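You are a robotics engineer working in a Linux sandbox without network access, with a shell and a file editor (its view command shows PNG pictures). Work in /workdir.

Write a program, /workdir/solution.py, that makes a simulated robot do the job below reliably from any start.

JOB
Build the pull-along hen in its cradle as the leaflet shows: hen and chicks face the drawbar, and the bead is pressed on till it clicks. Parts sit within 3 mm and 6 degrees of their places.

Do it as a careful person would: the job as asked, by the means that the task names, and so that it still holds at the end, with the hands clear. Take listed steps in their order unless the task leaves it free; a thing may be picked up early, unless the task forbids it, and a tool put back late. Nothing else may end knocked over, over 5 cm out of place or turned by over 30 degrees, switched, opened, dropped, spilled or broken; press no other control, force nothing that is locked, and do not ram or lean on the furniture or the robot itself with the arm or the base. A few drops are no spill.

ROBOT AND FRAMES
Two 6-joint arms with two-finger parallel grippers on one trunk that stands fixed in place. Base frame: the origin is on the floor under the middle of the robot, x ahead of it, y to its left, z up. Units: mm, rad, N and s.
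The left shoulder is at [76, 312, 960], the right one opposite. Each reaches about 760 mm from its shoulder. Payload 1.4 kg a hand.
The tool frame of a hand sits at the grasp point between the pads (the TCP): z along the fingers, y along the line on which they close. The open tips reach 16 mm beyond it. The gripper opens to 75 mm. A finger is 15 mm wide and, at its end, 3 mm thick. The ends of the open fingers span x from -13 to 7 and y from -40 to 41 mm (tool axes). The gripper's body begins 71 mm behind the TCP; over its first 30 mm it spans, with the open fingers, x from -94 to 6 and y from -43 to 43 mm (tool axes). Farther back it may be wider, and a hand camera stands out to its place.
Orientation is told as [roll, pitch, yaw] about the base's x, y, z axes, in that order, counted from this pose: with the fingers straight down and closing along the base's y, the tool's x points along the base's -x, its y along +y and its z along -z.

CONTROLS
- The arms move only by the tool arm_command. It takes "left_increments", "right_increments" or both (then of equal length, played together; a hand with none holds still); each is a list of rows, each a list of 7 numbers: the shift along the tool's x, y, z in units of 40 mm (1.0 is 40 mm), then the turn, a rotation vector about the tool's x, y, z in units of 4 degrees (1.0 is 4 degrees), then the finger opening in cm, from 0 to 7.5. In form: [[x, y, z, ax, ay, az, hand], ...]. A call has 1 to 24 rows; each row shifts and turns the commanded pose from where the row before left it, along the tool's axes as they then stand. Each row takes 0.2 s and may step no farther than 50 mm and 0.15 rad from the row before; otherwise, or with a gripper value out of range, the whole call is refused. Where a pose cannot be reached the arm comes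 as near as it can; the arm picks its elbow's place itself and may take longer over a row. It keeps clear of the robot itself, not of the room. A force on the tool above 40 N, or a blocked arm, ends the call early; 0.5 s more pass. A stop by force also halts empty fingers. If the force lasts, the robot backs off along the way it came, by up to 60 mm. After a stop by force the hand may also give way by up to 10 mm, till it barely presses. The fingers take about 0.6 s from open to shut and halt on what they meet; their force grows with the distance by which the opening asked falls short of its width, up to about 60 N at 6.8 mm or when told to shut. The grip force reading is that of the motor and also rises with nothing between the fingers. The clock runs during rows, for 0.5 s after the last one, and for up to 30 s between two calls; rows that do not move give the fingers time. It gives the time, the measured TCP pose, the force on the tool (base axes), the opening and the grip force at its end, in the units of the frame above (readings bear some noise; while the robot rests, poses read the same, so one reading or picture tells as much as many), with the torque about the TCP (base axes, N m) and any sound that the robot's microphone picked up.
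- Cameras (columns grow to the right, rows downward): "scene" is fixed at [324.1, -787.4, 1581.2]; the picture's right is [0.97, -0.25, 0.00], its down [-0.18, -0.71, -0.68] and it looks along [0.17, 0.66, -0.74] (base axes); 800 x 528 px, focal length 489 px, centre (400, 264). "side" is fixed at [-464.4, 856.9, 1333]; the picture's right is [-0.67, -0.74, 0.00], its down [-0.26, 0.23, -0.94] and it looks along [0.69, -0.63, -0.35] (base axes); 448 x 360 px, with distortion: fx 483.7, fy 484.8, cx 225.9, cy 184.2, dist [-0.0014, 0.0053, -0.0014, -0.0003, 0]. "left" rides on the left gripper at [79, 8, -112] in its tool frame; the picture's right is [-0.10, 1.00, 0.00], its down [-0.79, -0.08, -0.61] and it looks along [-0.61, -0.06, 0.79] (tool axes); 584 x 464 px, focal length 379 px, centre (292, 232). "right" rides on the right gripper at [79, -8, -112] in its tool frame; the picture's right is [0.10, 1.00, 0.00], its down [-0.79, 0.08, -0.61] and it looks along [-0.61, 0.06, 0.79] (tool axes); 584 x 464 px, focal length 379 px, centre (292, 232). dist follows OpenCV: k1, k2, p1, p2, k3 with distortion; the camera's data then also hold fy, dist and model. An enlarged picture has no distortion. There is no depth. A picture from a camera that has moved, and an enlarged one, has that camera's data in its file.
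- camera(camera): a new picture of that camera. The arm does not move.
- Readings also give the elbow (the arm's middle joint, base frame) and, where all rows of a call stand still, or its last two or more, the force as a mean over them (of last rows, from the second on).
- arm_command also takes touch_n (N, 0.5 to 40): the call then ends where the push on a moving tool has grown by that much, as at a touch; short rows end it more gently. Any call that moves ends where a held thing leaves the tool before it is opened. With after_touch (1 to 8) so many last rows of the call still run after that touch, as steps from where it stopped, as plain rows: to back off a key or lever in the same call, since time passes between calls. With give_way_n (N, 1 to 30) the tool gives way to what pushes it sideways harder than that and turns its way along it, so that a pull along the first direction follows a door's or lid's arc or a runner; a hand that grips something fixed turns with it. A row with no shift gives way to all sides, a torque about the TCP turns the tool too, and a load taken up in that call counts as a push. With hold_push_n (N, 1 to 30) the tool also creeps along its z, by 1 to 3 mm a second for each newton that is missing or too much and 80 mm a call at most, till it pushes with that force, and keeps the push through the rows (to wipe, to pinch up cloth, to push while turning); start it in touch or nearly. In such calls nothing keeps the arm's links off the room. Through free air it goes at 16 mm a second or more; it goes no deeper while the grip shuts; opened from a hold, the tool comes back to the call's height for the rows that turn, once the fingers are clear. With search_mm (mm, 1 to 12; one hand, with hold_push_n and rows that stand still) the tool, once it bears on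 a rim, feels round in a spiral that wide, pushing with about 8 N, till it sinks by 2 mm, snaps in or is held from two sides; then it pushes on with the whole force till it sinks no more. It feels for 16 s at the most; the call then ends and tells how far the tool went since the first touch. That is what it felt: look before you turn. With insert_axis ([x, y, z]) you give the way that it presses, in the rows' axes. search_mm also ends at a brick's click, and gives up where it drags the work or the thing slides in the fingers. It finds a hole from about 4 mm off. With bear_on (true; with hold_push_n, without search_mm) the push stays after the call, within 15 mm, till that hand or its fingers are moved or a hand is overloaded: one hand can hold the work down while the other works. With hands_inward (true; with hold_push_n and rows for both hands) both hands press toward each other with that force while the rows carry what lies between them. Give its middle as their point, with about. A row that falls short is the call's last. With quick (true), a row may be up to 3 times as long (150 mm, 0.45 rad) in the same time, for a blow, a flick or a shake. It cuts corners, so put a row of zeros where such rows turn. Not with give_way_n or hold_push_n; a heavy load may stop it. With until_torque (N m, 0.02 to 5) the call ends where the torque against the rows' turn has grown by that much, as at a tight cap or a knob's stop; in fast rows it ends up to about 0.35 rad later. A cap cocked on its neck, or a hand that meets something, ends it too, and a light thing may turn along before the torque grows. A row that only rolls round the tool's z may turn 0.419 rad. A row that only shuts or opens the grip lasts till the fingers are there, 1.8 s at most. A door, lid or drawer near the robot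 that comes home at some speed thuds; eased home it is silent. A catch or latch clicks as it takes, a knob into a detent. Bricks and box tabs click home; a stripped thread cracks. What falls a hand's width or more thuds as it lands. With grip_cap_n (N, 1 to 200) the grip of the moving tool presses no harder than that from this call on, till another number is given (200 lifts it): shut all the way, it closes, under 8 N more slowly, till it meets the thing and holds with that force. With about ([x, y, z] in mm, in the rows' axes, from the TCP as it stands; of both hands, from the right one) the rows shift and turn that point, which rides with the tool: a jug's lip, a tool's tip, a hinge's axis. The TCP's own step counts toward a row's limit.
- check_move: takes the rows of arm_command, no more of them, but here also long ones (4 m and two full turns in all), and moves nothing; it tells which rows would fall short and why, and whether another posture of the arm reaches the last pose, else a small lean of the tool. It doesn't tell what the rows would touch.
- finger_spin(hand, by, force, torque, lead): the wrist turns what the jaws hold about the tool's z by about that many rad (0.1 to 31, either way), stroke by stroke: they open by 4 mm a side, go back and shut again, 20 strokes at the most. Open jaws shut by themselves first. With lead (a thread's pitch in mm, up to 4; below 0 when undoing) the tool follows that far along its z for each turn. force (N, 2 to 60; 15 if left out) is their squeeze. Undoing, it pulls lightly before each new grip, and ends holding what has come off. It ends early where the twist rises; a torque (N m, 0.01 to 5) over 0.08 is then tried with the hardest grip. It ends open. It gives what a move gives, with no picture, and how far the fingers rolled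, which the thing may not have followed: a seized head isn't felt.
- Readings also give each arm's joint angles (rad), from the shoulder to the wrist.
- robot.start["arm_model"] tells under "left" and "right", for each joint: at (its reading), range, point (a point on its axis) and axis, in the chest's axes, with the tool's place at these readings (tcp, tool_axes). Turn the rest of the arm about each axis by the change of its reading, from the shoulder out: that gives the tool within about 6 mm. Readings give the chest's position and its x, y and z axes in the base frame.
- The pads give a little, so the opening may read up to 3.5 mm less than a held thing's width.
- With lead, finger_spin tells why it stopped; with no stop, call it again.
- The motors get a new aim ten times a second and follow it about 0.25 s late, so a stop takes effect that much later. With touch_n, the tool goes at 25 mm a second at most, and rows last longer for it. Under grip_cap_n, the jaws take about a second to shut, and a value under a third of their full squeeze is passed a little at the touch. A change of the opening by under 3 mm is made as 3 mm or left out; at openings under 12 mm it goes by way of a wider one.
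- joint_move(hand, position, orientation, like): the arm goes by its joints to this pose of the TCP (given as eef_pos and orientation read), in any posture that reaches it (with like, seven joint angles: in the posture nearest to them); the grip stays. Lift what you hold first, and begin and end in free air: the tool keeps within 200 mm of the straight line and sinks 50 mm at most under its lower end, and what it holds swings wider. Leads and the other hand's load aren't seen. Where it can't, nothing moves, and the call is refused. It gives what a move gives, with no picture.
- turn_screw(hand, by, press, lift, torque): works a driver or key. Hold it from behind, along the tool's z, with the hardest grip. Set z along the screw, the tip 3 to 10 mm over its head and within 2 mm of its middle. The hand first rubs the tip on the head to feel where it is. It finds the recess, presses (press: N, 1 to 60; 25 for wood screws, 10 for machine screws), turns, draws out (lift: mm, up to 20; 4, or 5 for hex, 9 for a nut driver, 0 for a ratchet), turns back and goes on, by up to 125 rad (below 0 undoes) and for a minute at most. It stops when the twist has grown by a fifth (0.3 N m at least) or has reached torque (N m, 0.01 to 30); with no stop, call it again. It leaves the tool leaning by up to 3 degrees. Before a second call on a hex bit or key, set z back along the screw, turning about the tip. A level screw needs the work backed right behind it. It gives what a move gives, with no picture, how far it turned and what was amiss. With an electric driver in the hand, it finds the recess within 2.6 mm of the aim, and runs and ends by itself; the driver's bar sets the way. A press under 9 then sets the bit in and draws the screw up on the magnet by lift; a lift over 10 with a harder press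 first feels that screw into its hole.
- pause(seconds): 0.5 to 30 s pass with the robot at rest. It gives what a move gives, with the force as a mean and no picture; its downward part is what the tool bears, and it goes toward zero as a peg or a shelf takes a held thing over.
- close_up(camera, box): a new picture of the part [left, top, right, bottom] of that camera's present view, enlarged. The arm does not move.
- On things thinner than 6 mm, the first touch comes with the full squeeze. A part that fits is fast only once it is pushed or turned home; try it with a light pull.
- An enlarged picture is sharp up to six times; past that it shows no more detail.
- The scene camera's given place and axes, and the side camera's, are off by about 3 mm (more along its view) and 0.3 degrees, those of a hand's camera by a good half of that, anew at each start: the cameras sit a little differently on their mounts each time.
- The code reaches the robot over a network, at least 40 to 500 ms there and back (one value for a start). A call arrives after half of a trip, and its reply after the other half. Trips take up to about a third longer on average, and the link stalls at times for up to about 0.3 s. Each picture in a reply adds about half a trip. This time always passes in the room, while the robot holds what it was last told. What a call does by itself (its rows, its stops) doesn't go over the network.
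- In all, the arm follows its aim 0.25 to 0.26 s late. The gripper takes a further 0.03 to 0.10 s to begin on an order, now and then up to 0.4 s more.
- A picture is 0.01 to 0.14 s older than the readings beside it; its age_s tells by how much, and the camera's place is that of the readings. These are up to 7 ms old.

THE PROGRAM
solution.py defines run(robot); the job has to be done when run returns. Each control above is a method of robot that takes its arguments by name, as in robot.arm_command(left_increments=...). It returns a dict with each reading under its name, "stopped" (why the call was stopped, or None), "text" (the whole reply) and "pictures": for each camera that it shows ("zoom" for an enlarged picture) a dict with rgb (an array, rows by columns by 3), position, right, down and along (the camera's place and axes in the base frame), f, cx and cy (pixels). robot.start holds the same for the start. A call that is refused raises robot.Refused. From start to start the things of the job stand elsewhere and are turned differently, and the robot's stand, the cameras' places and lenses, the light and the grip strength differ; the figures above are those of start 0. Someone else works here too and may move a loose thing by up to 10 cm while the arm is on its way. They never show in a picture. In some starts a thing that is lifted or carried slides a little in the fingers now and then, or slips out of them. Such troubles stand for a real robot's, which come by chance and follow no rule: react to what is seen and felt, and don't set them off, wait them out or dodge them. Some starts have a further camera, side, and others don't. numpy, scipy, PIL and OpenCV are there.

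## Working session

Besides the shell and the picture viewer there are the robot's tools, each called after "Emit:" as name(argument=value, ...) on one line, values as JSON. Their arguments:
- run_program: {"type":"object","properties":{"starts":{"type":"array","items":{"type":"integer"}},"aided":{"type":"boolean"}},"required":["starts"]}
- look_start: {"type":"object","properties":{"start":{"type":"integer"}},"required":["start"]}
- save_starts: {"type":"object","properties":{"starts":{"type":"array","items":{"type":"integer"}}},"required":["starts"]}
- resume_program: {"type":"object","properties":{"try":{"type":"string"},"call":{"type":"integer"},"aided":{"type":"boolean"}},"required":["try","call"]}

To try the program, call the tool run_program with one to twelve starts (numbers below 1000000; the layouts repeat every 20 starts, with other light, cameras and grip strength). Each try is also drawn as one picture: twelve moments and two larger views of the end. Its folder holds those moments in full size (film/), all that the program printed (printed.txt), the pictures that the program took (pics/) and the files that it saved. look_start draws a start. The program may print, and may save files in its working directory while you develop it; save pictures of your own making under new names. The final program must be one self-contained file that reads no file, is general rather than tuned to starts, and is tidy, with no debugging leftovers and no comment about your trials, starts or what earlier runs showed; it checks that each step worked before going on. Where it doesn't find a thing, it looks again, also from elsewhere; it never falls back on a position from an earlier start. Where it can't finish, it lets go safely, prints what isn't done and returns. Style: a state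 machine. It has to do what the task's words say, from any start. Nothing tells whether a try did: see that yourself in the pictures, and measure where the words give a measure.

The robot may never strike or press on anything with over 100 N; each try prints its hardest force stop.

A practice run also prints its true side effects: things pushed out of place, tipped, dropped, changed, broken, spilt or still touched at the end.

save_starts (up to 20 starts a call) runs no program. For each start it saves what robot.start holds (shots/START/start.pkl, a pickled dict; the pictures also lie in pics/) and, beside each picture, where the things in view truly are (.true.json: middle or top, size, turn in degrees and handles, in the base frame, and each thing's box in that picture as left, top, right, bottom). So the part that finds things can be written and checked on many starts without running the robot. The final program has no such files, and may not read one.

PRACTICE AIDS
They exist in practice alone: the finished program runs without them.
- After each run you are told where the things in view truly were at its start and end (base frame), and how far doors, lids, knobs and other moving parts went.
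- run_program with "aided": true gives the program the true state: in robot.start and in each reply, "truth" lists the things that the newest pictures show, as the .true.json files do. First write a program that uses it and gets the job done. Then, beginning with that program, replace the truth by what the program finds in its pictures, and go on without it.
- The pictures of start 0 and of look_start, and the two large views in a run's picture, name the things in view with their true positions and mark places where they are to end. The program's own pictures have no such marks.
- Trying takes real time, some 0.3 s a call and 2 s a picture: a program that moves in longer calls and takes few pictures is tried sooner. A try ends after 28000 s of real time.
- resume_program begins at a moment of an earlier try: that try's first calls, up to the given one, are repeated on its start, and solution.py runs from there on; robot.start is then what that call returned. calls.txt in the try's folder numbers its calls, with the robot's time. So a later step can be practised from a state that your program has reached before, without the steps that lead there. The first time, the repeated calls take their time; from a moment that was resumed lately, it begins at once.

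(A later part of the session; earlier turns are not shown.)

```bash
cd /workdir; cat src/j_route.py
```

```text
# ---------------------------------------------------------------- the kit

PERCHES = {"wheel": 12.0, "pin": 15.0, "wing": 8.0}
SHORTS = {"pin": (0, 4, 6, 8), "wing": (0, 3, 6, 8)}


class Seat:
    """A place for a part on its host. The part leaves it along out, after depth mm.

    Where working at it would roll the chassis, hold tells on which side to press the chassis down.
    """

    def __init__(self, name, kind, host, at, out, depth, hold=0):
        self.name, self.kind, self.host, self.local = name, kind, host, frame(at)
        self.local_out, self.depth, self.hold = out, depth, hold
        self.shorts = SHORTS.get(kind, (0,))
        self.whole, self.part, self.done = self, None, False

    @cached_property
    def perch(self):
        """The outer end of the seat, where a part can wait for a better grip or the other hand."""
        short = PERCHES[self.kind]
        perch = Seat(self.name, self.kind, self.host, self.local[:3, 3] + short * self.local_out,
                     self.local_out, self.depth - short, self.hold)
        perch.shorts, perch.whole = (0,), self
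        return perch

    @property
    def pose(self):
        return self.host.pose @ self.local

    @property
    def middle(self):
        return place(self.pose, SHAPES[self.kind].middle)

    @property
    def out(self):
        return self.host.pose[:3, :3] @ self.local_out

    def receive(self, part, play, short=0.0):
        part.put(self.host, shifted(self.local, short * self.local_out), play)
        part.seat, self.part = self, part

    def way_from(self, poses):
        """The shift that takes a part from some pose in this seat to just outside it."""
        short = (poses[..., :3, 3] - self.pose[:3, 3]) @ self.out
        return np.multiply.outer(np.maximum(self.depth - short, 0) + HOVER, self.out)

    def variants(self, leaning):
        """Poses in which a part may be let go here, and their costs."""
        leans = [(np.eye(3), 0.0)]
        if leaning:
            leans += [(turn(side * axis, 2.5), 2.5) for axis in np.eye(3) for side in (1, -1)]
        found = [(shifted(self.pose @ frame(R=lean), self.out * short) @ likeness, 2 * np.sqrt(short) + cost)
                 for short in self.shorts for lean, cost in leans for likeness in likenesses(self.kind)]
        return map(np.array, zip(*found))

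    def entered(self, pose):
        short, aside, _ = self.misfit(pose)
        return short < self.depth - 2.2 and aside < 2.5

    def misfit(self, pose):
        """How far a part at some pose is short of this seat and beside it (mm), and turned (degrees)."""
        relative = inv(self.pose) @ pose
        step = offset(np.eye(4), relative @ inv(nearest_likeness(self.kind, relative)))
        turned = np.cross(step[3:], self.local_out) if self.kind in ROUND else step[3:]
        return (step[:3] @ self.local_out, np.linalg.norm(np.cross(step[:3], self.local_out)),
                np.linalg.norm(turned) / DEGREE)


def way_out(seat, pose):
    return 20 * Z if seat is None else seat.way_from(pose)


def leaflet(chassis, hen):
    """The seats in the leaflet's order."""
    corners = [(f"{end} {name}", side, y) for end, y in zip(("rear", "front"), AXLES[::-1])
               for name, side in (("right", 1), ("left", -1))]
    return [
        *(Seat(name + " wheel", "wheel", chassis, (41.3 * side, y, AXLE_HEIGHT), side * X, 43.6)
          for name, side, y in corners),
        *(Seat(name + " linchpin", "pin", chassis, (PIN_HOLE * side, y, -23.7), Z, 21, -side)
          for name, side, y in corners),
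        Seat("drawbar", "bar", chassis, (0, POST, 0), Z, 20),
        Seat("bead", "bead", chassis, (0, POST, 10.1), Z, 10),
        Seat("hen", "hen", chassis, (0, HEN_SLOT, 0), Z, 16),
        *(Seat(name + " wing", "wing", hen, (15.6 * side, np.mean(PEGS), PEG_HEIGHT), side * X, 14.3, side)
          for name, side in (("right", 1), ("left", -1))),
        *(Seat(kind + " feather", kind, hen, (0, *FEATHER_SOCKETS[kind]), Z, 14.3) for kind in ("blue", "orange", "teal")),
        Seat("comb", "comb", hen, (0, *COMB_SOCKET), Z, 11),
        *(Seat(name + " chick", "chick", chassis, (0, y, 0), Z, 15.6)
          for name, y in zip(("first", "second", "third"), CHICK_SLOTS)),
    ]


# For each tray: the kind of each part, its place, and how deep it stands in the tray.
TRAY_LAYOUT = {
    "tray1": [("wheel", (x, y, 32.5), 12.5) for x in (0, 70) for y in (0, -94)]
             + [("pin", (-75, y, 6), 11) for y in (25, -23, -71, -119)],
    "tray2": [("hen", (0.8, -6.3, 21.9), 16), ("teal", (-74.1, 77.5, 21.9), 14),
              ("orange", (-74.1, 9.5, 21.9), 14), ("blue", (-74.2, -57.8, 21.9), 14),
              ("comb", (-149.1, 69.2, 21.9), 11)]
             + [("wing", (-149.3, y, 24.4), 16) for y in (4.8, -71.2)]
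             + [("chick", (-219.3, y, 21.9), 15.6) for y in (65, -3, -71.1)],
}
CHASSIS_TOP, IN_SLOT = 796.7, spread(0.5, 1.5)


def unpack(cell):
    """Enters the kit's things in the cell, not yet found, and gives the leaflet's seats."""
    cradle = cell.add("cradle", None, frame(CHASSIS_TOP * Z), STILL)
    cell.chassis = cell.add("chassis", cradle, frame(), spread([0.7, 0.7, 0.05], [0.02, 0.02, 0.15]))
    for name, layout in TRAY_LAYOUT.items():
        tray = cell.add(name, None, frame(TABLE * Z), STILL)
        for kind, at, depth in layout:
            Seat("tray", kind, tray, at, Z, depth).receive(cell.add(kind, tray, frame(), IN_SLOT), IN_SLOT)
    for kind in ("bar", "bead"):
        cell.add(kind, None, frame(TABLE * Z), STILL)
    for thing in cell.things:
        thing.found = thing.handled = thing.parent is not None
    return leaflet(cell.chassis, next(thing for thing in cell.things if thing.kind == "hen"))


# ---------------------------------------------------------------- choosing routes

RELAY_COST, HANDOVER_COST, UNHELD_COST, FAIR_COST = 6.0, 5.0, 6.0, 13.0


@lru_cache(None)
def hand_as_obstacle(gap):
    return Obstacles(hand_bodies(np.eye(4), gap), in_cell=False)


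def room_between_hands(relative, giver_widths, taker_widths):
    """Clearance while one hand comes in and the other leaves; relative is the taker seen from the giver."""
    room = np.zeros(len(relative))
    for width in np.unique(np.round(giver_widths)):
        chosen = np.round(giver_widths) == width
        tools, shut = relative[chosen], taker_widths[chosen] - 1.5
        holding, leaving = hand_as_obstacle(width - 1.5), hand_as_obstacle(width + LEAVING_PLAY)
        room[chosen] = least_room(
            [(holding, tools, shut)]
            + [(holding, tools @ frame(-back * Z), shut + 1.5 + TAKING_PLAY) for back in (0, 12, BACK_OFF)]
            + [(leaving, frame(back * Z) @ tools, shut) for back in (0, 12, BACK_OFF)], 1.5)
    return room


class Move:
    """The next thing to do with a part, and the cost of the whole route that it begins.

    The arm takes the part with this grip: where it lies, or from the other hand, which first goes to
    the meeting pose. With no grip, the arm holds the part and leaves it at this pose in the seat.
    With a drag, the part only serves as a handle to move its tray by that much.
    """

    def __init__(self, cost=np.inf, arm=None, grip=None, width=None, meeting=None, seat=None, pose=None, drag=None):
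        self.cost, self.arm, self.grip, self.width = cost, arm, grip, width
        self.meeting, self.seat, self.pose, self.drag = meeting, seat, pose, drag


def draw(costs, count):
    """Numbers drawn at random, the cheap ones more often."""
    odds = np.exp((costs.min() - costs) / 2)
    return np.random.default_rng(len(costs)).choice(len(costs), count, p=odds / odds.sum())


def grip_pairs(holds, wanted, kind):
    """Pairs of grips that leave each other room: the hold's number, the other grip, its width, their cost."""
    turns = likenesses(kind)
    picks = np.c_[draw(holds.costs, 15000), draw(wanted.costs, 15000)[::-1], draw(np.zeros(len(turns)), 15000)]
    hold, want, twin = np.unique(picks, axis=0).T
    grips, cost = turns[twin] @ wanted.frames[want], holds.costs[hold] + wanted.costs[want]
    relative = np.linalg.inv(holds.frames)[hold] @ grips
    palms = hand_balls(relative, 0 * cost)[:, PALM]
    good = np.nonzero(hand_as_obstacle(30).clearance(palms[:, ::2], BULK_ROOM + 6) > BULK_ROOM + 5)[0]
    good = good[np.argsort(cost[good])[:4000]]
    room = room_between_hands(relative[good], holds.widths[hold[good]], wanted.widths[want[good]])
    cost[good] += 8 * np.exp(-room / 2.5)
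    good = good[room > 1.5]
    return hold[good], grips[good], wanted.widths[want[good]], cost[good]


def handovers(giver, holds, wanted, kind, obstacles, most):
    """The best moves by which the other hand gets a wanted grip, by the number of the giver's hold."""
    found = {}
    if not (len(holds.costs) and len(wanted.costs)):
        return found
    hold, grips, widths, costs = grip_pairs(holds, wanted, kind)
    if not len(costs):
        return found
    random = np.random.default_rng(0)
    tools = frames(random.uniform([380, -160, 830], [480, 120, 930], (15000, 3)),
                   Rotation.random(15000, random_state=0).as_matrix())
    effort = strain(giver, tools) + (tools[:, 2, 3] - 830) / 90 + np.where(tools[:, 2, 2] < 0.3, 0, np.inf)
    at, pair = draw(2 * effort, 60000), draw(costs, 60000)
    takers = tools[at] @ (np.linalg.inv(holds.frames)[hold] @ grips)[pair]
    cost = costs[pair] + effort[at] + strain(giver.other, takers) + HANDOVER_COST
    fresh = (k for k in np.argsort(cost)[:np.isfinite(cost).sum()] if hold[pair[k]] not in found)
    for k in itertools.islice(fresh, 5 * most + 300):
        hands = [(giver, tools[at[k]]), (giver.other, takers[k])]
        if between_balls(*(bulk_balls(*hand) for hand in hands)) > BULK_ROOM and all(
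                obstacles.clearance(balls, 20) > 15 and room_at_trunk(balls[:len(HAND)]) > 15
                for balls in (arm_balls(arm, T @ frame(-back * Z), 50) for arm, T in hands for back in (0, 70))):
            found[hold[pair[k]]] = Move(cost[k], giver.other, grips[pair[k]], widths[pair[k]], tools[at[k]])
            if len(found) == most:
                break
    return found


class Routes:
    """Works out how a part can get to a seat, with things as they stand."""

    def __init__(self, cell, part, least):
        self.cell, self.part, self.least = cell, part, least
        self.grips = grips_for(part.kind)
        self.obstacles, self.holder, self.stops = cell.obstacles(cell.riding_on(part)), part.holder, {}
        if self.holder:
            self.hold = Grips([inv(part.local)], [self.holder.gap + 1.5], [0.0])

    def taking(self, arm, seat):
        """With no seat, the part is taken where it is."""
        if (arm, seat) not in self.stops:
            pose, home = (seat.pose, seat) if seat else (self.part.pose, self.part.seat)
            self.stops[arm, seat] = Stop(arm, self.grips, pose @ likenesses(self.part.kind), 0,
                                         way_out(home, pose), TAKING_PLAY, self.obstacles, self.least)
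        return self.stops[arm, seat]

    def leaving(self, arm, seat, grips):
        if (arm, seat, grips) not in self.stops:
            poses, costs = seat.variants(leaning=grips is not self.grips)
            self.stops[arm, seat, grips] = Stop(arm, grips, poses, costs, seat.way_from(poses), LEAVING_PLAY,
                                                self.obstacles, self.least)
        return self.stops[arm, seat, grips]

    def unheld(self, arm, seat, side, tool):
        """Whether work at a seat leaves the other hand no room to hold the chassis down, where it should."""
        return bool(seat and seat.hold) and holding_pose(self.cell, arm.other, side * seat.hold, [tool]) is None

    def carried(self, source, seat, limit):
        """The best way for one arm to take the part and leave it in a seat."""
        best = Move(limit)
        for arm in self.cell.arms.values():
            if self.holder is arm and source is None:
                grips, stops = self.hold, [self.leaving(arm, seat, self.hold)]
            elif (source or not self.holder) and np.isfinite(self.taking(arm, source).cost).any():
                grips, stops = self.grips, [self.taking(arm, source), self.leaving(arm, seat, self.grips)]
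            else:
                continue
            cost, grip, chosen = best_grip(grips, stops, best.cost)
            if np.isinf(cost):
                continue
            poses, tool = [stop.poses[k] for stop, k in zip(stops, chosen)], grips.frames[grip]
            cost += UNHELD_COST * self.unheld(arm, seat, 1, poses[-1] @ tool)
            if cost < best.cost and len(stops) == 1:
                best = Move(cost, arm, seat=seat, pose=inv(seat.pose) @ poses[0])
            elif cost < best.cost and not self.unheld(arm, source or self.part.seat, -1, poses[0] @ tool):
                best = Move(cost, arm, likenesses(self.part.kind)[chosen[0]] @ tool, grips.widths[grip])
        return best if best.arm else Move()

    def relayed(self, relay, seat, limit):
        """The same by way of another seat."""
        onward = self.carried(relay, seat, limit - RELAY_COST)
        if not onward.arm:
            return Move()
        move = self.carried(None, relay, limit - RELAY_COST - onward.cost)
        move.cost += onward.cost + RELAY_COST
        return move

    def passed(self, giver, seat, count):
        """The same from hand to hand, so many times."""
        kind = self.part.kind
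        holds = self.hold if self.holder else self.taking(giver, None).workable()
        if not len(holds.costs):
            return Move()
        taker = giver.other if count % 2 else giver
        wanted = self.leaving(taker, seat, self.grips).workable()
        for _ in range(count - 1):
            taker = taker.other
            back = handovers(taker, self.grips, wanted, kind, self.obstacles, 120)
            wanted = Grips(self.grips.frames[[*back]], self.grips.widths[[*back]], [*map(cost_of, back.values())])
        for hold, move in handovers(giver, holds, wanted, kind, self.obstacles, 1).items():
            if self.holder:
                return move
            return Move(move.cost, giver, likenesses(kind)[holds.origins[hold]] @ holds.frames[hold], holds.widths[hold])
        return Move()

    def first_move(self, seat, relays, limit=np.inf):
        """Longer routes are only looked into while no short one comes at a fair cost."""
        givers = [self.holder] if self.holder else self.cell.arms.values()
        best = self.carried(None, seat, limit)
        for relay in relays:
            if best.cost > FAIR_COST:
                best = min(best, self.relayed(relay, seat, min(best.cost, limit)), key=cost_of)
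        for count in (1, 2, 3):
            if min(best.cost, limit) > FAIR_COST + count * HANDOVER_COST:
                best = min([best] + [self.passed(giver, seat, count) for giver in givers], key=cost_of)
        return best


def cost_of(move):
    return move.cost


def flank(hen, wings, side):
    """How far one side of the hen stands out with its wing home, and how far it does now."""
    for seat in wings:
        if seat.hold == side:
            home = abs(seat.local[0, 3]) + seat.part.shape.points[:, 0].max()
            return home, home + seat.misfit(seat.part.pose)[0]
    return HEN_FLANK, HEN_FLANK


def squeezing_grips(middle, width):
    """Grips across the hen, in its frame, that bear on the wings and pass clear of the pegs and the head."""
    pegs = np.array([(0, y, PEG_HEIGHT) for y in PEGS])
    tools = np.array([frame(pegs.mean(0) + (middle, y, z), tool_axes(slanted(angle), side * X)) @ frame([0, 0, 6 - TIP])
                      for y in range(-20, 21, 4) for z in range(0, 13, 3) for angle in range(180, 361, 6)
                      for side in (1, -1)])
    x, _, z = np.moveaxis([place(inv(tool), pegs) for tool in tools], -1, 0)
    back, front, _, _ = finger_at(z)
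    room = np.max([z - TIP, x - front, 0.74 * (back - x)], 0).min(1)
    pads = (tools @ [0, 0, TIP - 6, 1])[:, 1:3] - pegs.mean(0)[1:]
    cost = np.linalg.norm(pads, axis=1) / 5 + 8 * np.exp(-(room - 3.5) / 1.5)
    palms = hand_balls(tools, np.zeros(len(tools)))[:, PALM]
    good = (room > 5.5) & (Obstacles([(SHAPES["hen"], np.eye(4))], in_cell=False).clearance(palms, 12) > 9)
    return Grips(tools[good], np.full(good.sum(), width), cost[good])


def laying_pose(cell, part):
    """A tool pose that lays the held part on a free place of the table, as flat as may be."""
    arm, random, count = part.holder, np.random.default_rng(0), 6000
    tools = frames(random.uniform([390, -260, 0], [450, 120, 0], (count, 3)),
                   Rotation.random(count, random_state=0).as_matrix())
    hand = hand_balls(tools, np.full(count, arm.gap + PAD_GIVE + TAKING_PLAY))
    heights = (tools @ part.local)[:, 2] @ np.c_[part.shape.sparse, np.ones(len(part.shape.sparse))].T
    tools[:, 2, 3] = TABLE + 1 - np.minimum(heights.min(1), (hand[..., 2] - hand[..., 3]).min(1) - 2)
    cost = strain(arm, tools, 25 * Z) + tools[:, 2, 3] + heights.max(1) / 2 + heights.mean(1) / 2
    obstacles = cell.obstacles([part])
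    for k in np.argsort(cost)[:min(200, np.isfinite(cost).sum())]:
        around = np.r_[place(tools[k] @ part.local, part.shape.middle)[:2], TABLE + 10]
        if (obstacles.coarse.query(around)[0] > part.shape.radius + 25
                and obstacles.clearance(hand_balls(shifted(tools[k], 6 * Z), arm.gap + 2 * TAKING_PLAY)) > 5):
            return tools[k]
    raise Setback(f"there is no room to lay the {part.kind} down")


TRAY_GYRATION, DRAG_LENGTH = 99.0, 44.0


def dragging_move(cell, part):
    """Another part by which to drag the tray to where this one can be taken, and the move that does so."""
    tray, base = part.parent, part.parent.base
    middle = place(tray.pose, tray.shape.middle)
    arm = min(cell.arms.values(), key=lambda arm: np.linalg.norm(arm.chain.foot - middle))
    obstacles = cell.obstacles(cell.riding_on(tray))

    def holds(thing):
        return Routes(cell, thing, 0.4).taking(arm, None).workable()

    def effort(drag):
        tray.base = drag @ base
        room = obstacles.coarse.query(place(tray.pose, tray.shape.sparse))[0].min()
        cost, tray.base = holds(part).costs.min(initial=np.inf) if room > 8 else np.inf, base
        return cost

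    best = None, Move()
    for handle in cell.riding_on(tray)[1:]:
        grips, at = holds(handle), handle.pose[:3, 3]
        lever = (at - middle) * [1, 1, 0]
        for angle in range(75, 286, 15) if len(grips.costs) else ():
            shift = turn(Z, angle) @ (DRAG_LENGTH * X)
            spin = np.cross(lever, shift) / (lever @ lever + TRAY_GYRATION ** 2)
            half, most, drag = (frame(at + share * shift, rot(share * spin)) @ frame(-at) for share in (0.5, 0.8, 1))
            tools = handle.pose @ likenesses(handle.kind)[grips.origins] @ grips.frames
            cost = grips.costs + strain(arm, drag @ tools)
            k = cost.argmin()
            cost = cost[k] + effort(most) + effort(drag)
            if cost < best[1].cost and obstacles.clearance(hand_balls(np.array([half, drag]) @ tools[k], np.full(2, 30)), 9).min() > 8:
                best = handle, Move(cost, arm, inv(handle.pose) @ tools[k], grips.widths[k], drag=drag)
    return best
```

```bash
cd /workdir; sed -n 1,340p src/m_job.py
```

```text
# ---------------------------------------------------------------- fitting a part

GRIP_FORCE, PAD_GIVE = 45.0, 1.7
ENTRY, HOME, GENTLE = 4.6, 1.6, 3.0
ON_GRIP = np.array([1.3, 0.7, 1.3])
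IN_HAND, SEATED = spread([0.6, 0.3, 0.6], [0.6, 1.5, 0.6]), spread(0.4, 1.0)
ASIDES = 0.9 * np.array([(0, 0), (0, 0), (1, 0), (-1, 0), (0, 1), (0, -1)])
FORCES = (1.5, 3, 5, 8, 12, 17, 22, 27, 32)
SIDEWAYS_FORCE = 12.0


class Fitting:
    """The part in a hand on its way into a seat. Its progress is told in mm short of home."""

    def __init__(self, cell, part, move):
        self.cell, self.part, self.arm, self.seat = cell, part, move.arm, move.seat
        likeness = nearest_likeness(part.kind, move.pose)
        part.put(self.arm, part.local @ inv(likeness), IN_HAND)
        final, out = move.pose @ inv(likeness), self.seat.local_out
        self.stop, self.lean = final[:3, 3] @ out, final[:3, :3]
        self.hover = self.seat.depth + HOVER
        self.front = out * (part.shape.points @ out).min()
        self.planned_hold, self.force = part.local, 0.0
        self.tries, self.guesses, self.lead = 0, 0, np.zeros(2)
        self.across = np.eye(3)[self.seat.local_out == 0]
        self.observed, self.backed, self.rest = False, not self.seat.hold, cell.chassis.local
        self.arm.heard = ""

    def aim(self, short):
        """The tool's pose with the part so far short of home."""
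        aside = (ASIDES[self.guesses] + self.lead) @ self.across
        return self.seat.pose @ frame(short * self.seat.local_out + aside, self.lean) @ inv(self.part.local)

    @property
    def tip(self):
        """The end of the part that goes in first, in the tool's frame."""
        return place(self.part.local, self.front)

    @property
    def mouth(self):
        return place(self.seat.pose, self.front + self.seat.depth * self.seat.local_out)

    @property
    def short(self):
        return self.seat.misfit(self.part.pose)[0]

    @property
    def slid(self):
        mm, degrees = apart(inv(self.planned_hold), inv(self.part.local))
        return mm > 3 or degrees > 7

    @property
    def arrived(self):
        if self.part.kind == "bead":
            return "snap" in self.arm.heard or "click" in self.arm.heard
        return self.short < self.stop + (1.5 if self.stop or self.seat is not self.seat.whole else 0.7)

    def watch(self):
        """Looks at the part and its seat; also with the fixed cameras after a miss, or while a hand's cannot."""
        names, blind = [self.arm.side, self.arm.other.side], not self.cell.cameras[self.arm.side].covers(self.mouth)
        if self.tries or blind or not self.observed or self.arm.other.pressing:
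            names += onlookers(self.cell, self.mouth, [self.part])
        self.part.loosen(IN_HAND / 2)
        if blind:
            self.cell.look(names[:1], [self.part])
        marks = [thing for thing in self.cell.riding_on(self.seat.host) if thing.kind in FEATHERS and self.part.kind in FEATHERS]
        if self.cell.look(names, [*stack(self.seat.host), *marks, self.part], self.mouth)[-1] is False:
            raise Missing(self.part)

    def settle(self, short, within):
        """Brings the part so far short of home, and within so many mm of its line."""
        self.arm.settle(self.aim(short), within + 2 * np.abs(self.seat.local_out), self.tip, self.seat.pose[:3, :3])

    def advance(self, step, force):
        """Pushes the part on, and tells how far it went."""
        before, self.force = self.short, force
        self.arm.press(self.aim(max(before - step, self.stop - 0.8)), -force * self.seat.out, self.tip, pace=2.5)
        self.seat.host.jostle()
        return before - self.short

    def note_miss(self):
        """Aims against the way the part went astray or, if the pictures show none, a little to one side."""
        astray = self.across @ place(inv(self.seat.pose), self.part.pose[:3, 3]) - ASIDES[self.guesses]
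        self.tries += 1
        if np.linalg.norm(astray) > 1:
            self.lead = np.clip(self.lead - 0.4 * astray, -1, 1)
        else:
            self.guesses += 1

    def ease(self):
        """Lets a chassis that has been tipped sink back, so that it does not fling the part off when that is let go."""
        chassis = self.cell.chassis
        for _ in range(3):
            if apart(self.rest, chassis.local)[1] > 1:
                self.arm.go(chassis.parent.pose @ self.rest @ inv(chassis.pose) @ self.arm.pose, pace=2.5, pressing=True)
                chassis.loosen(chassis.wander)
                self.cell.look([*self.cell.arms], stack(self.seat.host), self.mouth)


# ---------------------------------------------------------------- the job

MOST_SETBACKS, MOST_GRASPS = 8, 9


class State(Enum):
    SURVEY = auto()
    CHOOSE = auto()
    REACH = auto()
    GRASP = auto()
    DRAG = auto()
    ROUTE = auto()
    APPROACH = auto()
    LINE_UP = auto()
    ENTER = auto()
    PUSH = auto()
    RELEASE = auto()
    CHECK = auto()
    TAMP = auto()
    SQUEEZE = auto()
    INSPECT = auto()
    RECOVER = auto()
    SEARCH = auto()
    PUT_DOWN = auto()
    FINISH = auto()
    DONE = auto()


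class Verdict(Enum):
    GOOD = auto()
    AMISS = auto()
    GONE = auto()


PRESSED_BY = {"pin": State.TAMP, "wing": State.SQUEEZE}
LOCKED_BY = {"wheel": "pin", "bar": "bead"}


class Job:
    """The state machine: each state is a method of the same name, which gives the next state."""

    def __init__(self, robot):
        self.cell = Cell(robot)
        self.seats = unpack(self.cell)
        self.setbacks, self.grasps, self.inspections = Counter(), Counter(), 0
        self.doubted, self.dragged = set(), set()
        self.seat = self.part = self.move = self.fitting = self.attempt = None
        self.suspect = self.vouched = None

    def run(self, state=State.SURVEY):
        while state is not State.DONE:
            try:
                state = getattr(self, state.name.lower())()
            except (Setback, self.cell.robot.Refused) as trouble:
                print(f"{state.name}: {trouble}")
                self.setbacks[self.seat] += 1
                self.suspect = getattr(trouble, "thing", self.suspect)
                if self.attempt:
                    self.attempt[0].mishaps += [self.attempt[1]] * (4 if isinstance(trouble, Impasse) else 1)
                state = State.RECOVER if self.setbacks[self.seat] < MOST_SETBACKS + 4 else State.DONE
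        left = [seat.name for seat in self.seats if not seat.done]
        print("Not done: " + ", ".join(left) if left else "The hen is built.")

    @property
    def held(self):
        return next((thing for thing in self.cell.things if thing.holder), None)

    def survey(self):
        """Finds the things, and learns the errors of both arms from them."""
        cell, scene = self.cell, self.cell.cameras["scene"]
        roots = [thing for thing in cell.things if thing.parent is None]
        for shot in itertools.chain([(scene, scene.view(cell.robot.start["pictures"]["scene"]))], overviews(cell)):
            if shot[0].parent:
                known = [thing for thing in (*roots, cell.chassis) if thing.known]
                known.sort(key=lambda thing: (thing.kind not in FIXTURES, apart(thing.pose, shot[0].pose)[0]))
                for node in [shot[0].parent] + known:
                    cell.measure([shot], node)
            for thing in roots:
                if not thing.found and (thing.kind in FIXTURES or shot[0].parent):
                    find(cell, shot, thing, *next(grounds(cell, thing)))
        return State.CHOOSE

    def best_move(self, parts):
        """The part that is easiest to bring to the seat, and what to do with it first."""
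        relays = [seat.perch for seat in self.seats
                  if seat.kind == self.seat.kind and seat.kind in PERCHES and not (seat.part or seat.perch.part)]
        for least in (0.4, -1.0, -2.5):
            best, chosen = Move(), None
            for part in parts:
                move = Routes(self.cell, part, least).first_move(self.seat, relays, best.cost)
                if move.cost < best.cost:
                    best, chosen = move, part
            if chosen:
                return chosen, best
        return None, None

    def choose(self):
        """Takes up the leaflet's next seat."""
        seat = next((seat for seat in self.seats if not seat.done), None)
        if seat is not self.seat:
            for arm in self.cell.arms.values():
                arm.mishaps.clear()
        self.seat, self.fitting, self.attempt = seat, None, None
        if self.setbacks[seat] >= MOST_SETBACKS:
            return State.FINISH
        if seat is None:
            return State.INSPECT
        if seat in self.doubted:
            self.doubted.remove(seat)
            self.part = seat.part
            return State.CHECK
        if seat.part and (seat.kind == "pin" or seat.kind == "wing" and self.setbacks[seat] % 4 < 3):
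            self.part = seat.part
            return PRESSED_BY[seat.kind]
        spare = [thing for thing in self.cell.things
                 if thing.kind == seat.kind and not (thing.seat and thing.seat in self.seats)]
        begun = [thing for thing in spare if not thing.seat or thing.seat.whole in self.seats]
        parts = [seat.part] if seat.part else begun or spare
        lost = [thing for thing in lineage(seat.host) + lineage(parts[0]) if not thing.found]
        if lost:
            self.suspect = lost[0]
            return State.SEARCH
        self.part, self.move = self.best_move([part for part in parts if part.known])
        tray = parts[0].parent
        if self.part is None and tray and tray.kind in TRAY_LAYOUT and tray not in self.dragged:
            self.part, self.move = dragging_move(self.cell, parts[0])
        if self.part is None:
            raise Setback(f"there is no way to bring the {seat.name}")
        return State.REACH

    def grasp_pose(self, back=0.0):
        return self.part.pose @ self.move.grip @ frame(-back * Z)

    def sight(self):
        """Looks at the part that is about to be taken. One that a search has just vouched for may show badly."""
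        arm, nodes = self.move.arm, stack(self.part)
        seen = self.cell.look([arm.side] + [arm.other.side] * bool(self.part.holder), nodes)
        if seen[-1] is False and nodes[seen.index(False)] is not self.vouched:
            raise Missing(nodes[seen.index(False)])

    def reach(self):
        """Brings the open hand before the part, wherever that is."""
        cell, part, arm = self.cell, self.part, self.move.arm
        if part.holder:
            travel(cell, part.holder, self.move.meeting)
        self.attempt = arm, self.grasp_pose()
        set_opening(cell, arm, self.move.width + TAKING_PLAY)
        travel(cell, arm, self.grasp_pose(BACK_OFF), short=45)
        expected = part.pose
        self.sight()
        if apart(expected, part.pose)[0] > 12 and not part.holder:
            return State.CHOOSE
        travel(cell, arm, self.grasp_pose(BACK_OFF))
        if part.seat and part.seat.hold and not hold_down(cell, arm.other, -part.seat.hold, [self.grasp_pose(), arm.pose]):
            raise Impasse("there is no room to hold the chassis down")
        return State.GRASP

    def grasp(self):
        """Closes on the part, frees it from its place or the other hand, and sees how it is held."""
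        cell, part, arm = self.cell, self.part, self.move.arm
        giver, part.handled = part.holder, True
        self.grasps[self.seat] += 1
        self.setbacks[self.seat] += self.grasps[self.seat] > MOST_GRASPS
        for _ in range(3):
            arm.settle(self.grasp_pose(BACK_OFF - 8), (3, 2, 4))
            self.sight()
            if apart(arm.pose, self.grasp_pose(BACK_OFF - 8))[0] < 7:
                break
        arm.escape = -BACK_OFF * self.grasp_pose()[:3, 2]
        arm.go(self.grasp_pose(12), pace=6)
        arm.go(self.grasp_pose(3), pace=5)
        arm.settle(self.grasp_pose(), ON_GRIP)
        arm.shut(GRIP_FORCE)
        self.vouched = None
        if self.misheld:
            raise Setback(f"the {part.kind} is not held as planned")
        if self.move.drag is not None:
            return State.DRAG
        arm.escape = None if giver else way_out(part.seat, part.pose)
        seat, pose, taken = part.seat, part.pose, arm.pose
        part.jostle()
        part.unseat()
        part.put(arm, inv(self.move.grip), spread(1, 3))
        if seat is self.seat and not seat.hold and seat.entered(pose) and self.setbacks[seat] % 3:
            likeness = nearest_likeness(part.kind, inv(seat.pose) @ pose)
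            self.fitting = Fitting(cell, part, Move(arm=arm, seat=seat, pose=likeness))
            self.fitting.watch()
            self.fitting.advance(0.0, FORCES[0])
            return State.PUSH
        if giver:
            giver.escape = -BACK_OFF * giver.pose[:3, 2]
            giver.spread_to(giver.gap + PAD_GIVE + LEAVING_PLAY)
        arm.get_clear()
        arm.other.get_clear()
        if seat and arm.gap > 3 and self.misheld and not self.stays(seat.host):
            arm.go(taken, pace=4, pressing=True)
            arm.escape = -BACK_OFF * taken[:3, 2]
            seat.receive(part, SHIFTED)
            raise Setback(f"the {part.kind} has jammed in its place")
        if cell.look([arm.side] + [arm.other.side] * bool(giver), [part]) == [False]:
            raise Missing(part)
        return State.ROUTE

    @property
    def misheld(self):
        return abs(self.move.arm.gap + PAD_GIVE - self.move.width) > 2.5

    def stays(self, host):
        """Whether the pictures show a host where it was."""
        before = host.pose
        return self.cell.look([self.move.arm.side], [host]) != [False] and apart(before, host.pose)[0] < 4

    def drag(self):
        """Moves a tray a little by the part in the fingers."""
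        arm, tray = self.move.arm, self.part.parent
        self.dragged.add(tray)
        start = arm.pose
        for share in np.linspace(0.1, 1, 10):
            arm.go(between(start, self.move.drag @ start, share), pace=5)
        arm.pressing = True
        arm.relax()
        done = arm.pose @ inv(start)
        at = self.part.pose[:3, 3]
        tray.put(None, frame(place(done, at) * [1, 1, 0], turn(Z, yaw_of(done))) @ frame(at * [-1, -1, 0]) @ tray.pose, on_table(4, 2))
        arm.spread_to(arm.gap + PAD_GIVE + TAKING_PLAY)
        arm.escape = -BACK_OFF * arm.pose[:3, 2]
        arm.get_clear()
        self.sight()
        return State.CHOOSE

    def route(self):
        """Chooses the next move by how the part lies in the hand."""
        self.held.holder.other.get_clear()
        self.part, self.move = self.best_move([self.held])
        if self.part is None or self.setbacks[self.seat] >= MOST_SETBACKS:
            self.setbacks[self.seat] += 1
            return State.PUT_DOWN
        return State.APPROACH if self.move.grip is None else State.REACH
```

```bash
cd /workdir; sed -n 340,640p src/m_job.py; cat src/l_search.py
```

```text
    def approach(self):
        """Brings the part before its seat, with the other hand's camera watching."""
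        cell, arm = self.cell, self.move.arm
        fitting = self.fitting = Fitting(cell, self.part, self.move)
        self.attempt = arm, fitting.aim(fitting.stop)
        travel(cell, arm, fitting.aim(fitting.hover), short=20)
        own = unit(cell.cameras[arm.side].pose[:3, 3] - fitting.mouth)
        fitting.observed = post_observer(cell, arm.other, fitting.mouth, [self.part, fitting.seat.host],
                                         [own, fitting.seat.out + 0.5 * own],
                                         work=[fitting.aim(fitting.hover), fitting.aim(fitting.stop)])
        fitting.watch()
        if fitting.slid:
            return State.ROUTE
        travel(cell, arm, fitting.aim(fitting.hover))
        return State.LINE_UP

    def line_up(self):
        """Corrects the hand until the pictures agree that the part is before the seat."""
        fitting = self.fitting
        arm, seat = fitting.arm, fitting.seat
        for _ in range(3):
            aim = fitting.aim(fitting.hover)
            fitting.settle(fitting.hover, 1.5)
            fitting.watch()
            if fitting.slid:
                return State.ROUTE
            if strides(aim, fitting.aim(fitting.hover)) < 2.5:
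                break
        if not fitting.backed and hold_down(self.cell, arm.other, seat.hold, [arm.pose, fitting.aim(fitting.stop)]):
            fitting.backed = True
            fitting.watch()
        return State.ENTER

    def enter(self):
        """Puts the part in by the first few mm, or draws it back to try a little to one side.

        A seat that leans away at the first touch is followed once.
        """
        fitting = self.fitting
        arm, seat = fitting.arm, fitting.seat
        arm.escape, start = (ENTRY + HOVER) * seat.out, seat.depth + 2.5
        arm.go(fitting.aim(start), pace=4)
        for _ in range(2):
            fitting.settle(start, 0.65)
            mouth = fitting.mouth
            fitting.advance(fitting.short - seat.depth + ENTRY, 2.0 * abs(seat.hold))
            fitting.watch()
            if seat.entered(self.part.pose):
                return State.PUSH
            if (mouth - fitting.mouth) @ seat.out < 2 or fitting.slid:
                break
            start = fitting.short
        fitting.note_miss()
        arm.get_clear()
        self.part.loosen(SLID / 4)
        if fitting.tries == 3:
            self.cell.recalibrate()
        if fitting.tries == len(ASIDES):
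            raise Setback(f"the {seat.kind} does not go in")
        return State.LINE_UP

    def push(self):
        """Pushes no harder than it takes to bring the part home."""
        fitting = self.fitting
        most = GENTLE if not fitting.backed else FORCES[-1] if fitting.seat.local_out[2] else SIDEWAYS_FORCE
        for force in (force for force in FORCES if force <= most):
            while not fitting.arrived and fitting.advance(4.0, force) > 1.2:
                pass
            if fitting.arrived:
                fitting.watch()
                if fitting.arrived or fitting.slid:
                    break
        return State.RELEASE

    def release(self):
        fitting, part = self.fitting, self.part
        arm, seat, short = fitting.arm, fitting.seat, max(fitting.short, 0)
        if fitting.force > GENTLE:
            arm.press(arm.pose, -GENTLE / 2 * seat.out, fitting.tip)
        fitting.ease()
        arm.spread_to(arm.gap + PAD_GIVE + LEAVING_PLAY)
        arm.escape, arm.pressing = -BACK_OFF * arm.pose[:3, 2], False
        seat.receive(part, SEATED, short)
        part.loosen(spread(0.5 + 0.5 * short * np.abs(seat.local_out), 1.5 + 2.5 * np.abs(seat.local_out)))
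        arm.get_clear()
        seat.host.jostle()
        if part.kind == "bead" and not fitting.arrived:
            raise Setback("the bead did not click")
        return State.CHECK

    def judge(self, seat, names):
        """Looks how the part in a seat sits; None if the pictures do not tell."""
        seen = self.cell.look(names, stack(seat.part), seat.middle, max(WINDOW, seat.part.shape.radius + 15))[-1]
        if not seen:
            return None if seen is None else Verdict.GONE
        short, aside, degrees = seat.misfit(seat.part.pose)
        loose = 1 if seat is seat.whole else 3
        excess, doubt = short - loose * HOME, doubt_between(seat.part, seat.host, seat.pose)
        depth_doubt, turn_doubt = (np.sqrt(seat.local_out @ doubt[k:k + 3, k:k + 3] @ seat.local_out) for k in (0, 3))
        if depth_doubt > max(0.6, abs(excess) / 1.5) or seat.kind in FEATHERS and turn_doubt > 1.5 * DEGREE:
            return None
        return Verdict.GOOD if excess < 0 and aside < 2.2 * loose and degrees < 4.5 * loose else Verdict.AMISS

    def views_of(self, seat):
        """Cameras that may show the part in a seat, the handiest first."""
        cell = self.cell
        yield [*cell.arms]
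        yield onlookers(cell, seat.middle, [seat.part])
        for arm in cell.arms.values():
            arm.get_clear()
        for arm in sorted(cell.arms.values(), key=lambda arm: np.linalg.norm(arm.chain.foot - seat.middle)):
            if post_observer(cell, arm, seat.middle, [seat.part], [seat.out]):
                yield [arm.side]

    def check(self):
        """Sees how the part sits now that it has been let go; a bad finding takes a second opinion."""
        seat, fitting, self.fitting = self.part.seat, self.fitting, None
        if fitting and seat is self.seat and seat.kind in PRESSED_BY and seat.misfit(self.part.pose)[0] > HOME:
            return PRESSED_BY[seat.kind]
        verdicts = []
        for names in self.views_of(seat):
            verdicts += filter(None, [self.judge(seat, names)])
            if Verdict.GOOD in verdicts or verdicts.count(Verdict.AMISS) > 1:
                break
        for arm in self.cell.arms.values():
            arm.get_clear()
        if Verdict.GOOD in verdicts or not verdicts:
            seat.done = seat is seat.whole
            return State.CHOOSE
        if self.locked(seat):
            self.setbacks[seat] = MOST_SETBACKS
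        elif Verdict.AMISS not in verdicts:
            raise Missing(self.part)
        raise Setback(f"the {seat.name} does not sit well")

    def locked(self, seat):
        """Whether later parts keep this one from being taken up again."""
        later = [other for other in self.seats[self.seats.index(seat.whole) + 1:] if other.part]
        return any(other.host is seat.part or LOCKED_BY.get(seat.kind) == other.kind
                   and np.linalg.norm(other.middle - seat.middle) < 40 for other in later)

    def tamp(self):
        """Presses a pin home with shut fingertips."""
        cell, pin, seat = self.cell, self.part, self.seat

        def head():
            return place(pin.pose, PIN_LENGTH * Z)

        plans = []
        for arm in (arm for arm in cell.arms.values() if arm.escape is None):
            other = arm.other
            pose, cost = bearing_pose(cell, arm, [head()], [other.pose if other.pressing else other.pose_at(PARKED)])
            if pose is not None and (other.pressing or holding_pose(cell, other, seat.hold, [pose]) is not None):
                plans.append((cost, arm, pose))
        if not plans:
            raise Setback("there is no room to press the pin home")
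        _, arm, pose = min(plans, key=lambda plan: plan[0])
        self.attempt = arm, pose
        come_to_bear(cell, arm, pose)
        if not arm.other.pressing and not hold_down(cell, arm.other, seat.hold, [pose]):
            raise Impasse("there is no room to hold the chassis down")
        cell.look([arm.side], stack(seat.host))
        pin.loosen(SEATED)
        cell.look([arm.side], [pin], head(), 25)
        tip, axes = fingertip(pose), pose[:3, :3]
        for slack in np.linspace(1.8, 3.0, 6):
            pose = frame(head() - axes @ tip, axes)
            arm.settle(shifted(pose, 2.5 * Z), (0.8, 0.8, 1.5), tip, np.eye(3))
            arm.press(pose, -GENTLE * Z, tip)
            cell.look([arm.side], [pin], head(), 25)
            if np.linalg.norm((place(arm.pose, tip) - head())[:2]) < slack:
                break
        short = max(seat.misfit(pin.pose)[0], 0)
        sunk = bear_down(arm, frame(head() - axes @ tip, axes), short)
        seat.receive(pin, SEATED, max(short - sunk, 0))
        pin.loosen(spread([0, 0, 3], 0))
        arm.get_clear()
        seat.host.jostle()
        return State.CHECK

    def squeeze(self):
        """Presses the wings home between the fingers, across the hen."""
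        cell, seat = self.cell, self.seat
        hen = seat.host
        wings = [other for other in self.seats if other.kind == "wing" and other.part]
        flanks = np.array([flank(hen, wings, side) for side in (1, -1)])
        (high, low), now = flanks.T[0] * [1, -1], flanks.T[1] * [1, -1]
        middle = (high + low + now.sum()) / 4
        grips = squeezing_grips(middle, high - low)
        obstacles = cell.obstacles([wing.part for wing in wings] + [hen])
        opening = 2 * np.abs(now - middle).max() + TAKING_PLAY
        plans = [(*best_grip(grips, [Stop(arm, grips, hen.pose[None], 0, 0 * Z, opening - high + low, obstacles, 0.4)])[:2], arm)
                 for arm in cell.arms.values()]
        cost, grip, arm = min(plans, key=lambda plan: plan[0])
        if np.isinf(cost):
            raise Setback("there is no way to press the wings on")
        for each in cell.arms.values():
            each.get_clear()
        self.part, self.move = hen, Move(cost, arm, grips.frames[grip])
        self.attempt = arm, self.grasp_pose()
        set_opening(cell, arm, opening)
        travel(cell, arm, self.grasp_pose(BACK_OFF + 10))
        self.sight()
        arm.escape = -(BACK_OFF + 10) * arm.pose[:3, 2]
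        arm.go(self.grasp_pose(5), pace=6)
        arm.settle(self.grasp_pose(), ON_GRIP)
        arm.shut(GRIP_FORCE)
        arm.spread_to(arm.gap + PAD_GIVE + TAKING_PLAY)
        for wing in wings:
            wing.receive(wing.part, SEATED)
            wing.part.loosen(spread([2, 0, 0], 0))
        arm.get_clear()
        hen.jostle()
        self.part = seat.part
        return State.CHECK

    def inspect(self):
        """Looks over the finished toy; whatever is amiss is taken up again."""
        self.inspections += 1
        if self.inspections > 2:
            return State.FINISH
        cell = self.cell
        for side, y in (("left", 90), ("right", -90)):
            post_observer(cell, cell.arms[side], place(cell.chassis.pose, (0, y, 40)), [cell.chassis], [Z], (280, 400))
        for seat in self.seats:
            seat.part.loosen(SEATED / 2 + spread(0, 2.0 * np.abs(seat.local_out)))
            nearest = "left" if seat.middle[1] > cell.chassis.pose[1, 3] else "right"
            verdict = (self.judge(seat, [nearest]) or self.judge(seat, [cell.arms[nearest].other.side])
                       or self.judge(seat, onlookers(cell, seat.middle, [seat.part])))
            if verdict in (Verdict.AMISS, Verdict.GONE):
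                seat.done = False
                self.doubted.add(seat)
        return State.CHOOSE if self.doubted else State.FINISH

    def recover(self):
        """Gets both hands clear after a setback, and finds out what they still hold."""
        cell, part, fitting = self.cell, self.held, self.fitting
        if part and part.holder.gap < 3:
            self.suspect = part
            part.put(None, part.pose, STILL)
            part.found, part = False, None
        if part and fitting and fitting.arm.escape is not None and fitting.short < fitting.seat.depth - 3:
            self.suspect = None
            return State.RELEASE
        for arm in sorted(cell.arms.values(), key=lambda arm: arm.pressing):
            if arm.opening == 0 and arm.gap > 3 and not (part and part.holder is arm):
                arm.spread_to(arm.gap + PAD_GIVE + TAKING_PLAY)
            arm.get_clear()
        self.fitting = None
        if self.setbacks[self.seat] >= MOST_SETBACKS:
            return State.PUT_DOWN if part else State.FINISH
        if part and self.suspect is part and self.setbacks[self.seat] % 3 == 0:
            return State.PUT_DOWN
        if part:
            self.suspect = None
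            return State.ROUTE
        return State.SEARCH if self.suspect else State.CHOOSE

    def search(self):
        cell, thing, self.suspect = self.cell, self.suspect, None
        near = thing.pose[:3, 3] if np.any(thing.base[:2, 3]) or thing.parent else None
        if near is not None:
            near[2] = min(near[2], CHASSIS_TOP)
        if thing.seat:
            thing.seat.done = False
        thing.unseat()
        if thing is cell.chassis:
            thing = thing.parent
        seats = {thing.origin, self.seat, self.seat and self.seat.kind in PERCHES and self.seat.perch}
        seats = [seat for seat in seats if seat and seat.kind == thing.kind and not seat.part and seat.host.known]
        thing.found, before = False, thing.pose
        if not search_for(cell, thing, near, seats):
            self.setbacks[self.seat] += 3
            raise Setback(f"the {thing.kind} is nowhere to be seen")
        self.vouched = thing if apart(before, thing.pose)[0] < 3 else None
        return State.CHOOSE

    def put_down(self):
        """Lays the held part on the table, to take it anew or to leave it there."""
        part = self.held
        arm = part.holder
        pose = laying_pose(self.cell, part)
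        travel(self.cell, arm, shifted(pose, 25 * Z))
        arm.go(pose, pace=5)
        arm.spread_to(arm.gap + PAD_GIVE + TAKING_PLAY)
        part.put(None, part.pose, STILL)
        part.origin, self.suspect, arm.escape = None, part, 50 * Z
        arm.get_clear()
        return State.SEARCH if self.setbacks[self.seat] < MOST_SETBACKS else State.FINISH

    def finish(self):
        for arm in self.cell.arms.values():
            park(self.cell, arm)
        return State.DONE


def run(robot):
    Job(robot).run()


# ---------------------------------------------------------------- searching

# For each hand: a point for its camera to aim at, from how far, and the hand's pitch and yaw.
OVERVIEWS = [
    ("left", (450, 200, 780), 310, 0, -30), ("left", (580, 220, 780), 290, 10, 0),
    ("left", (550, -20, 800), 300, 15, -35), ("right", (540, -470, 790), 310, 10, 0),
    ("right", (540, -470, 790), 300, 20, 50), ("right", (550, -120, 800), 300, 15, 25),
]


class Missing(Setback):
    """A thing is not where it was."""

    def __init__(self, thing):
        super().__init__(f"the {thing.kind} is not where it was")
        self.thing = thing


def overviews(cell):
    """Takes the hands' cameras over the table, and gives their pictures."""
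    for side, point, distance, pitch, yaw in OVERVIEWS:
        arm, mount = cell.arms[side], cell.cameras[side].local
        axes = turn(Z, yaw) @ turn(Y, -pitch) @ HAND_DOWN
        if len(cell.riding_on(arm)) == 1:
            travel(cell, arm, frame(point - axes @ place(mount, distance * Z), axes))
            yield cell.snap(side)


def searching_shots(cell, near):
    """Pictures in which a lost thing may show: first around a point, then of the whole table."""
    idle = [arm for arm in cell.arms.values() if len(cell.riding_on(arm)) == 1]
    if near is not None:
        yield from (cell.snap(side) for side in cell.arms if cell.cameras[side].covers(near))
        yield cell.snap("scene", near, 170)
        for arm in sorted(idle, key=lambda arm: np.linalg.norm(arm.chain.foot - near)):
            if post_observer(cell, arm, near, [], [X, Y], (280, 400)):
                yield cell.snap(arm.side)
    for arm in idle:
        park(cell, arm)
    yield from (cell.snap("scene", np.array([530.0, y, TABLE]), 230) for y in (-440, -100, 240))
    yield from overviews(cell)


def grounds(cell, thing):
    """Where a thing may have come to rest: its poses there, and the region."""
    if thing.kind in FIXTURES:
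        yield [frame(thing.base[2, 3] * Z)], WHOLE_TABLE
        return
    ways = rests(thing.kind)[:None if thing.handled else 1]
    yield [shifted(rest, TABLE * Z) for rest in ways], WHOLE_TABLE
    for top in cell.things:
        if top.kind in FIXTURES[1:] and top.known:
            corners = place(top.pose, top.shape.points)
            level = top.pose[2, 3] if top is cell.chassis else corners[:, 2].max()
            yield [shifted(rest, level * Z) for rest in ways], np.array([corners.min(0)[:2], corners.max(0)[:2]])


def search_for(cell, thing, near, seats):
    """Looks for a thing, also in some seats, until it is found or every view has been tried."""
    for shot in searching_shots(cell, near):
        for seat in seats:
            thing.found = True
            seat.receive(thing, IN_SLOT)
            if cell.measure([shot], thing):
                return True
            thing.unseat()
        thing.found = False
        if any(find(cell, shot, thing, poses, region) for poses, region in grounds(cell, thing)):
            return True
    return False
```

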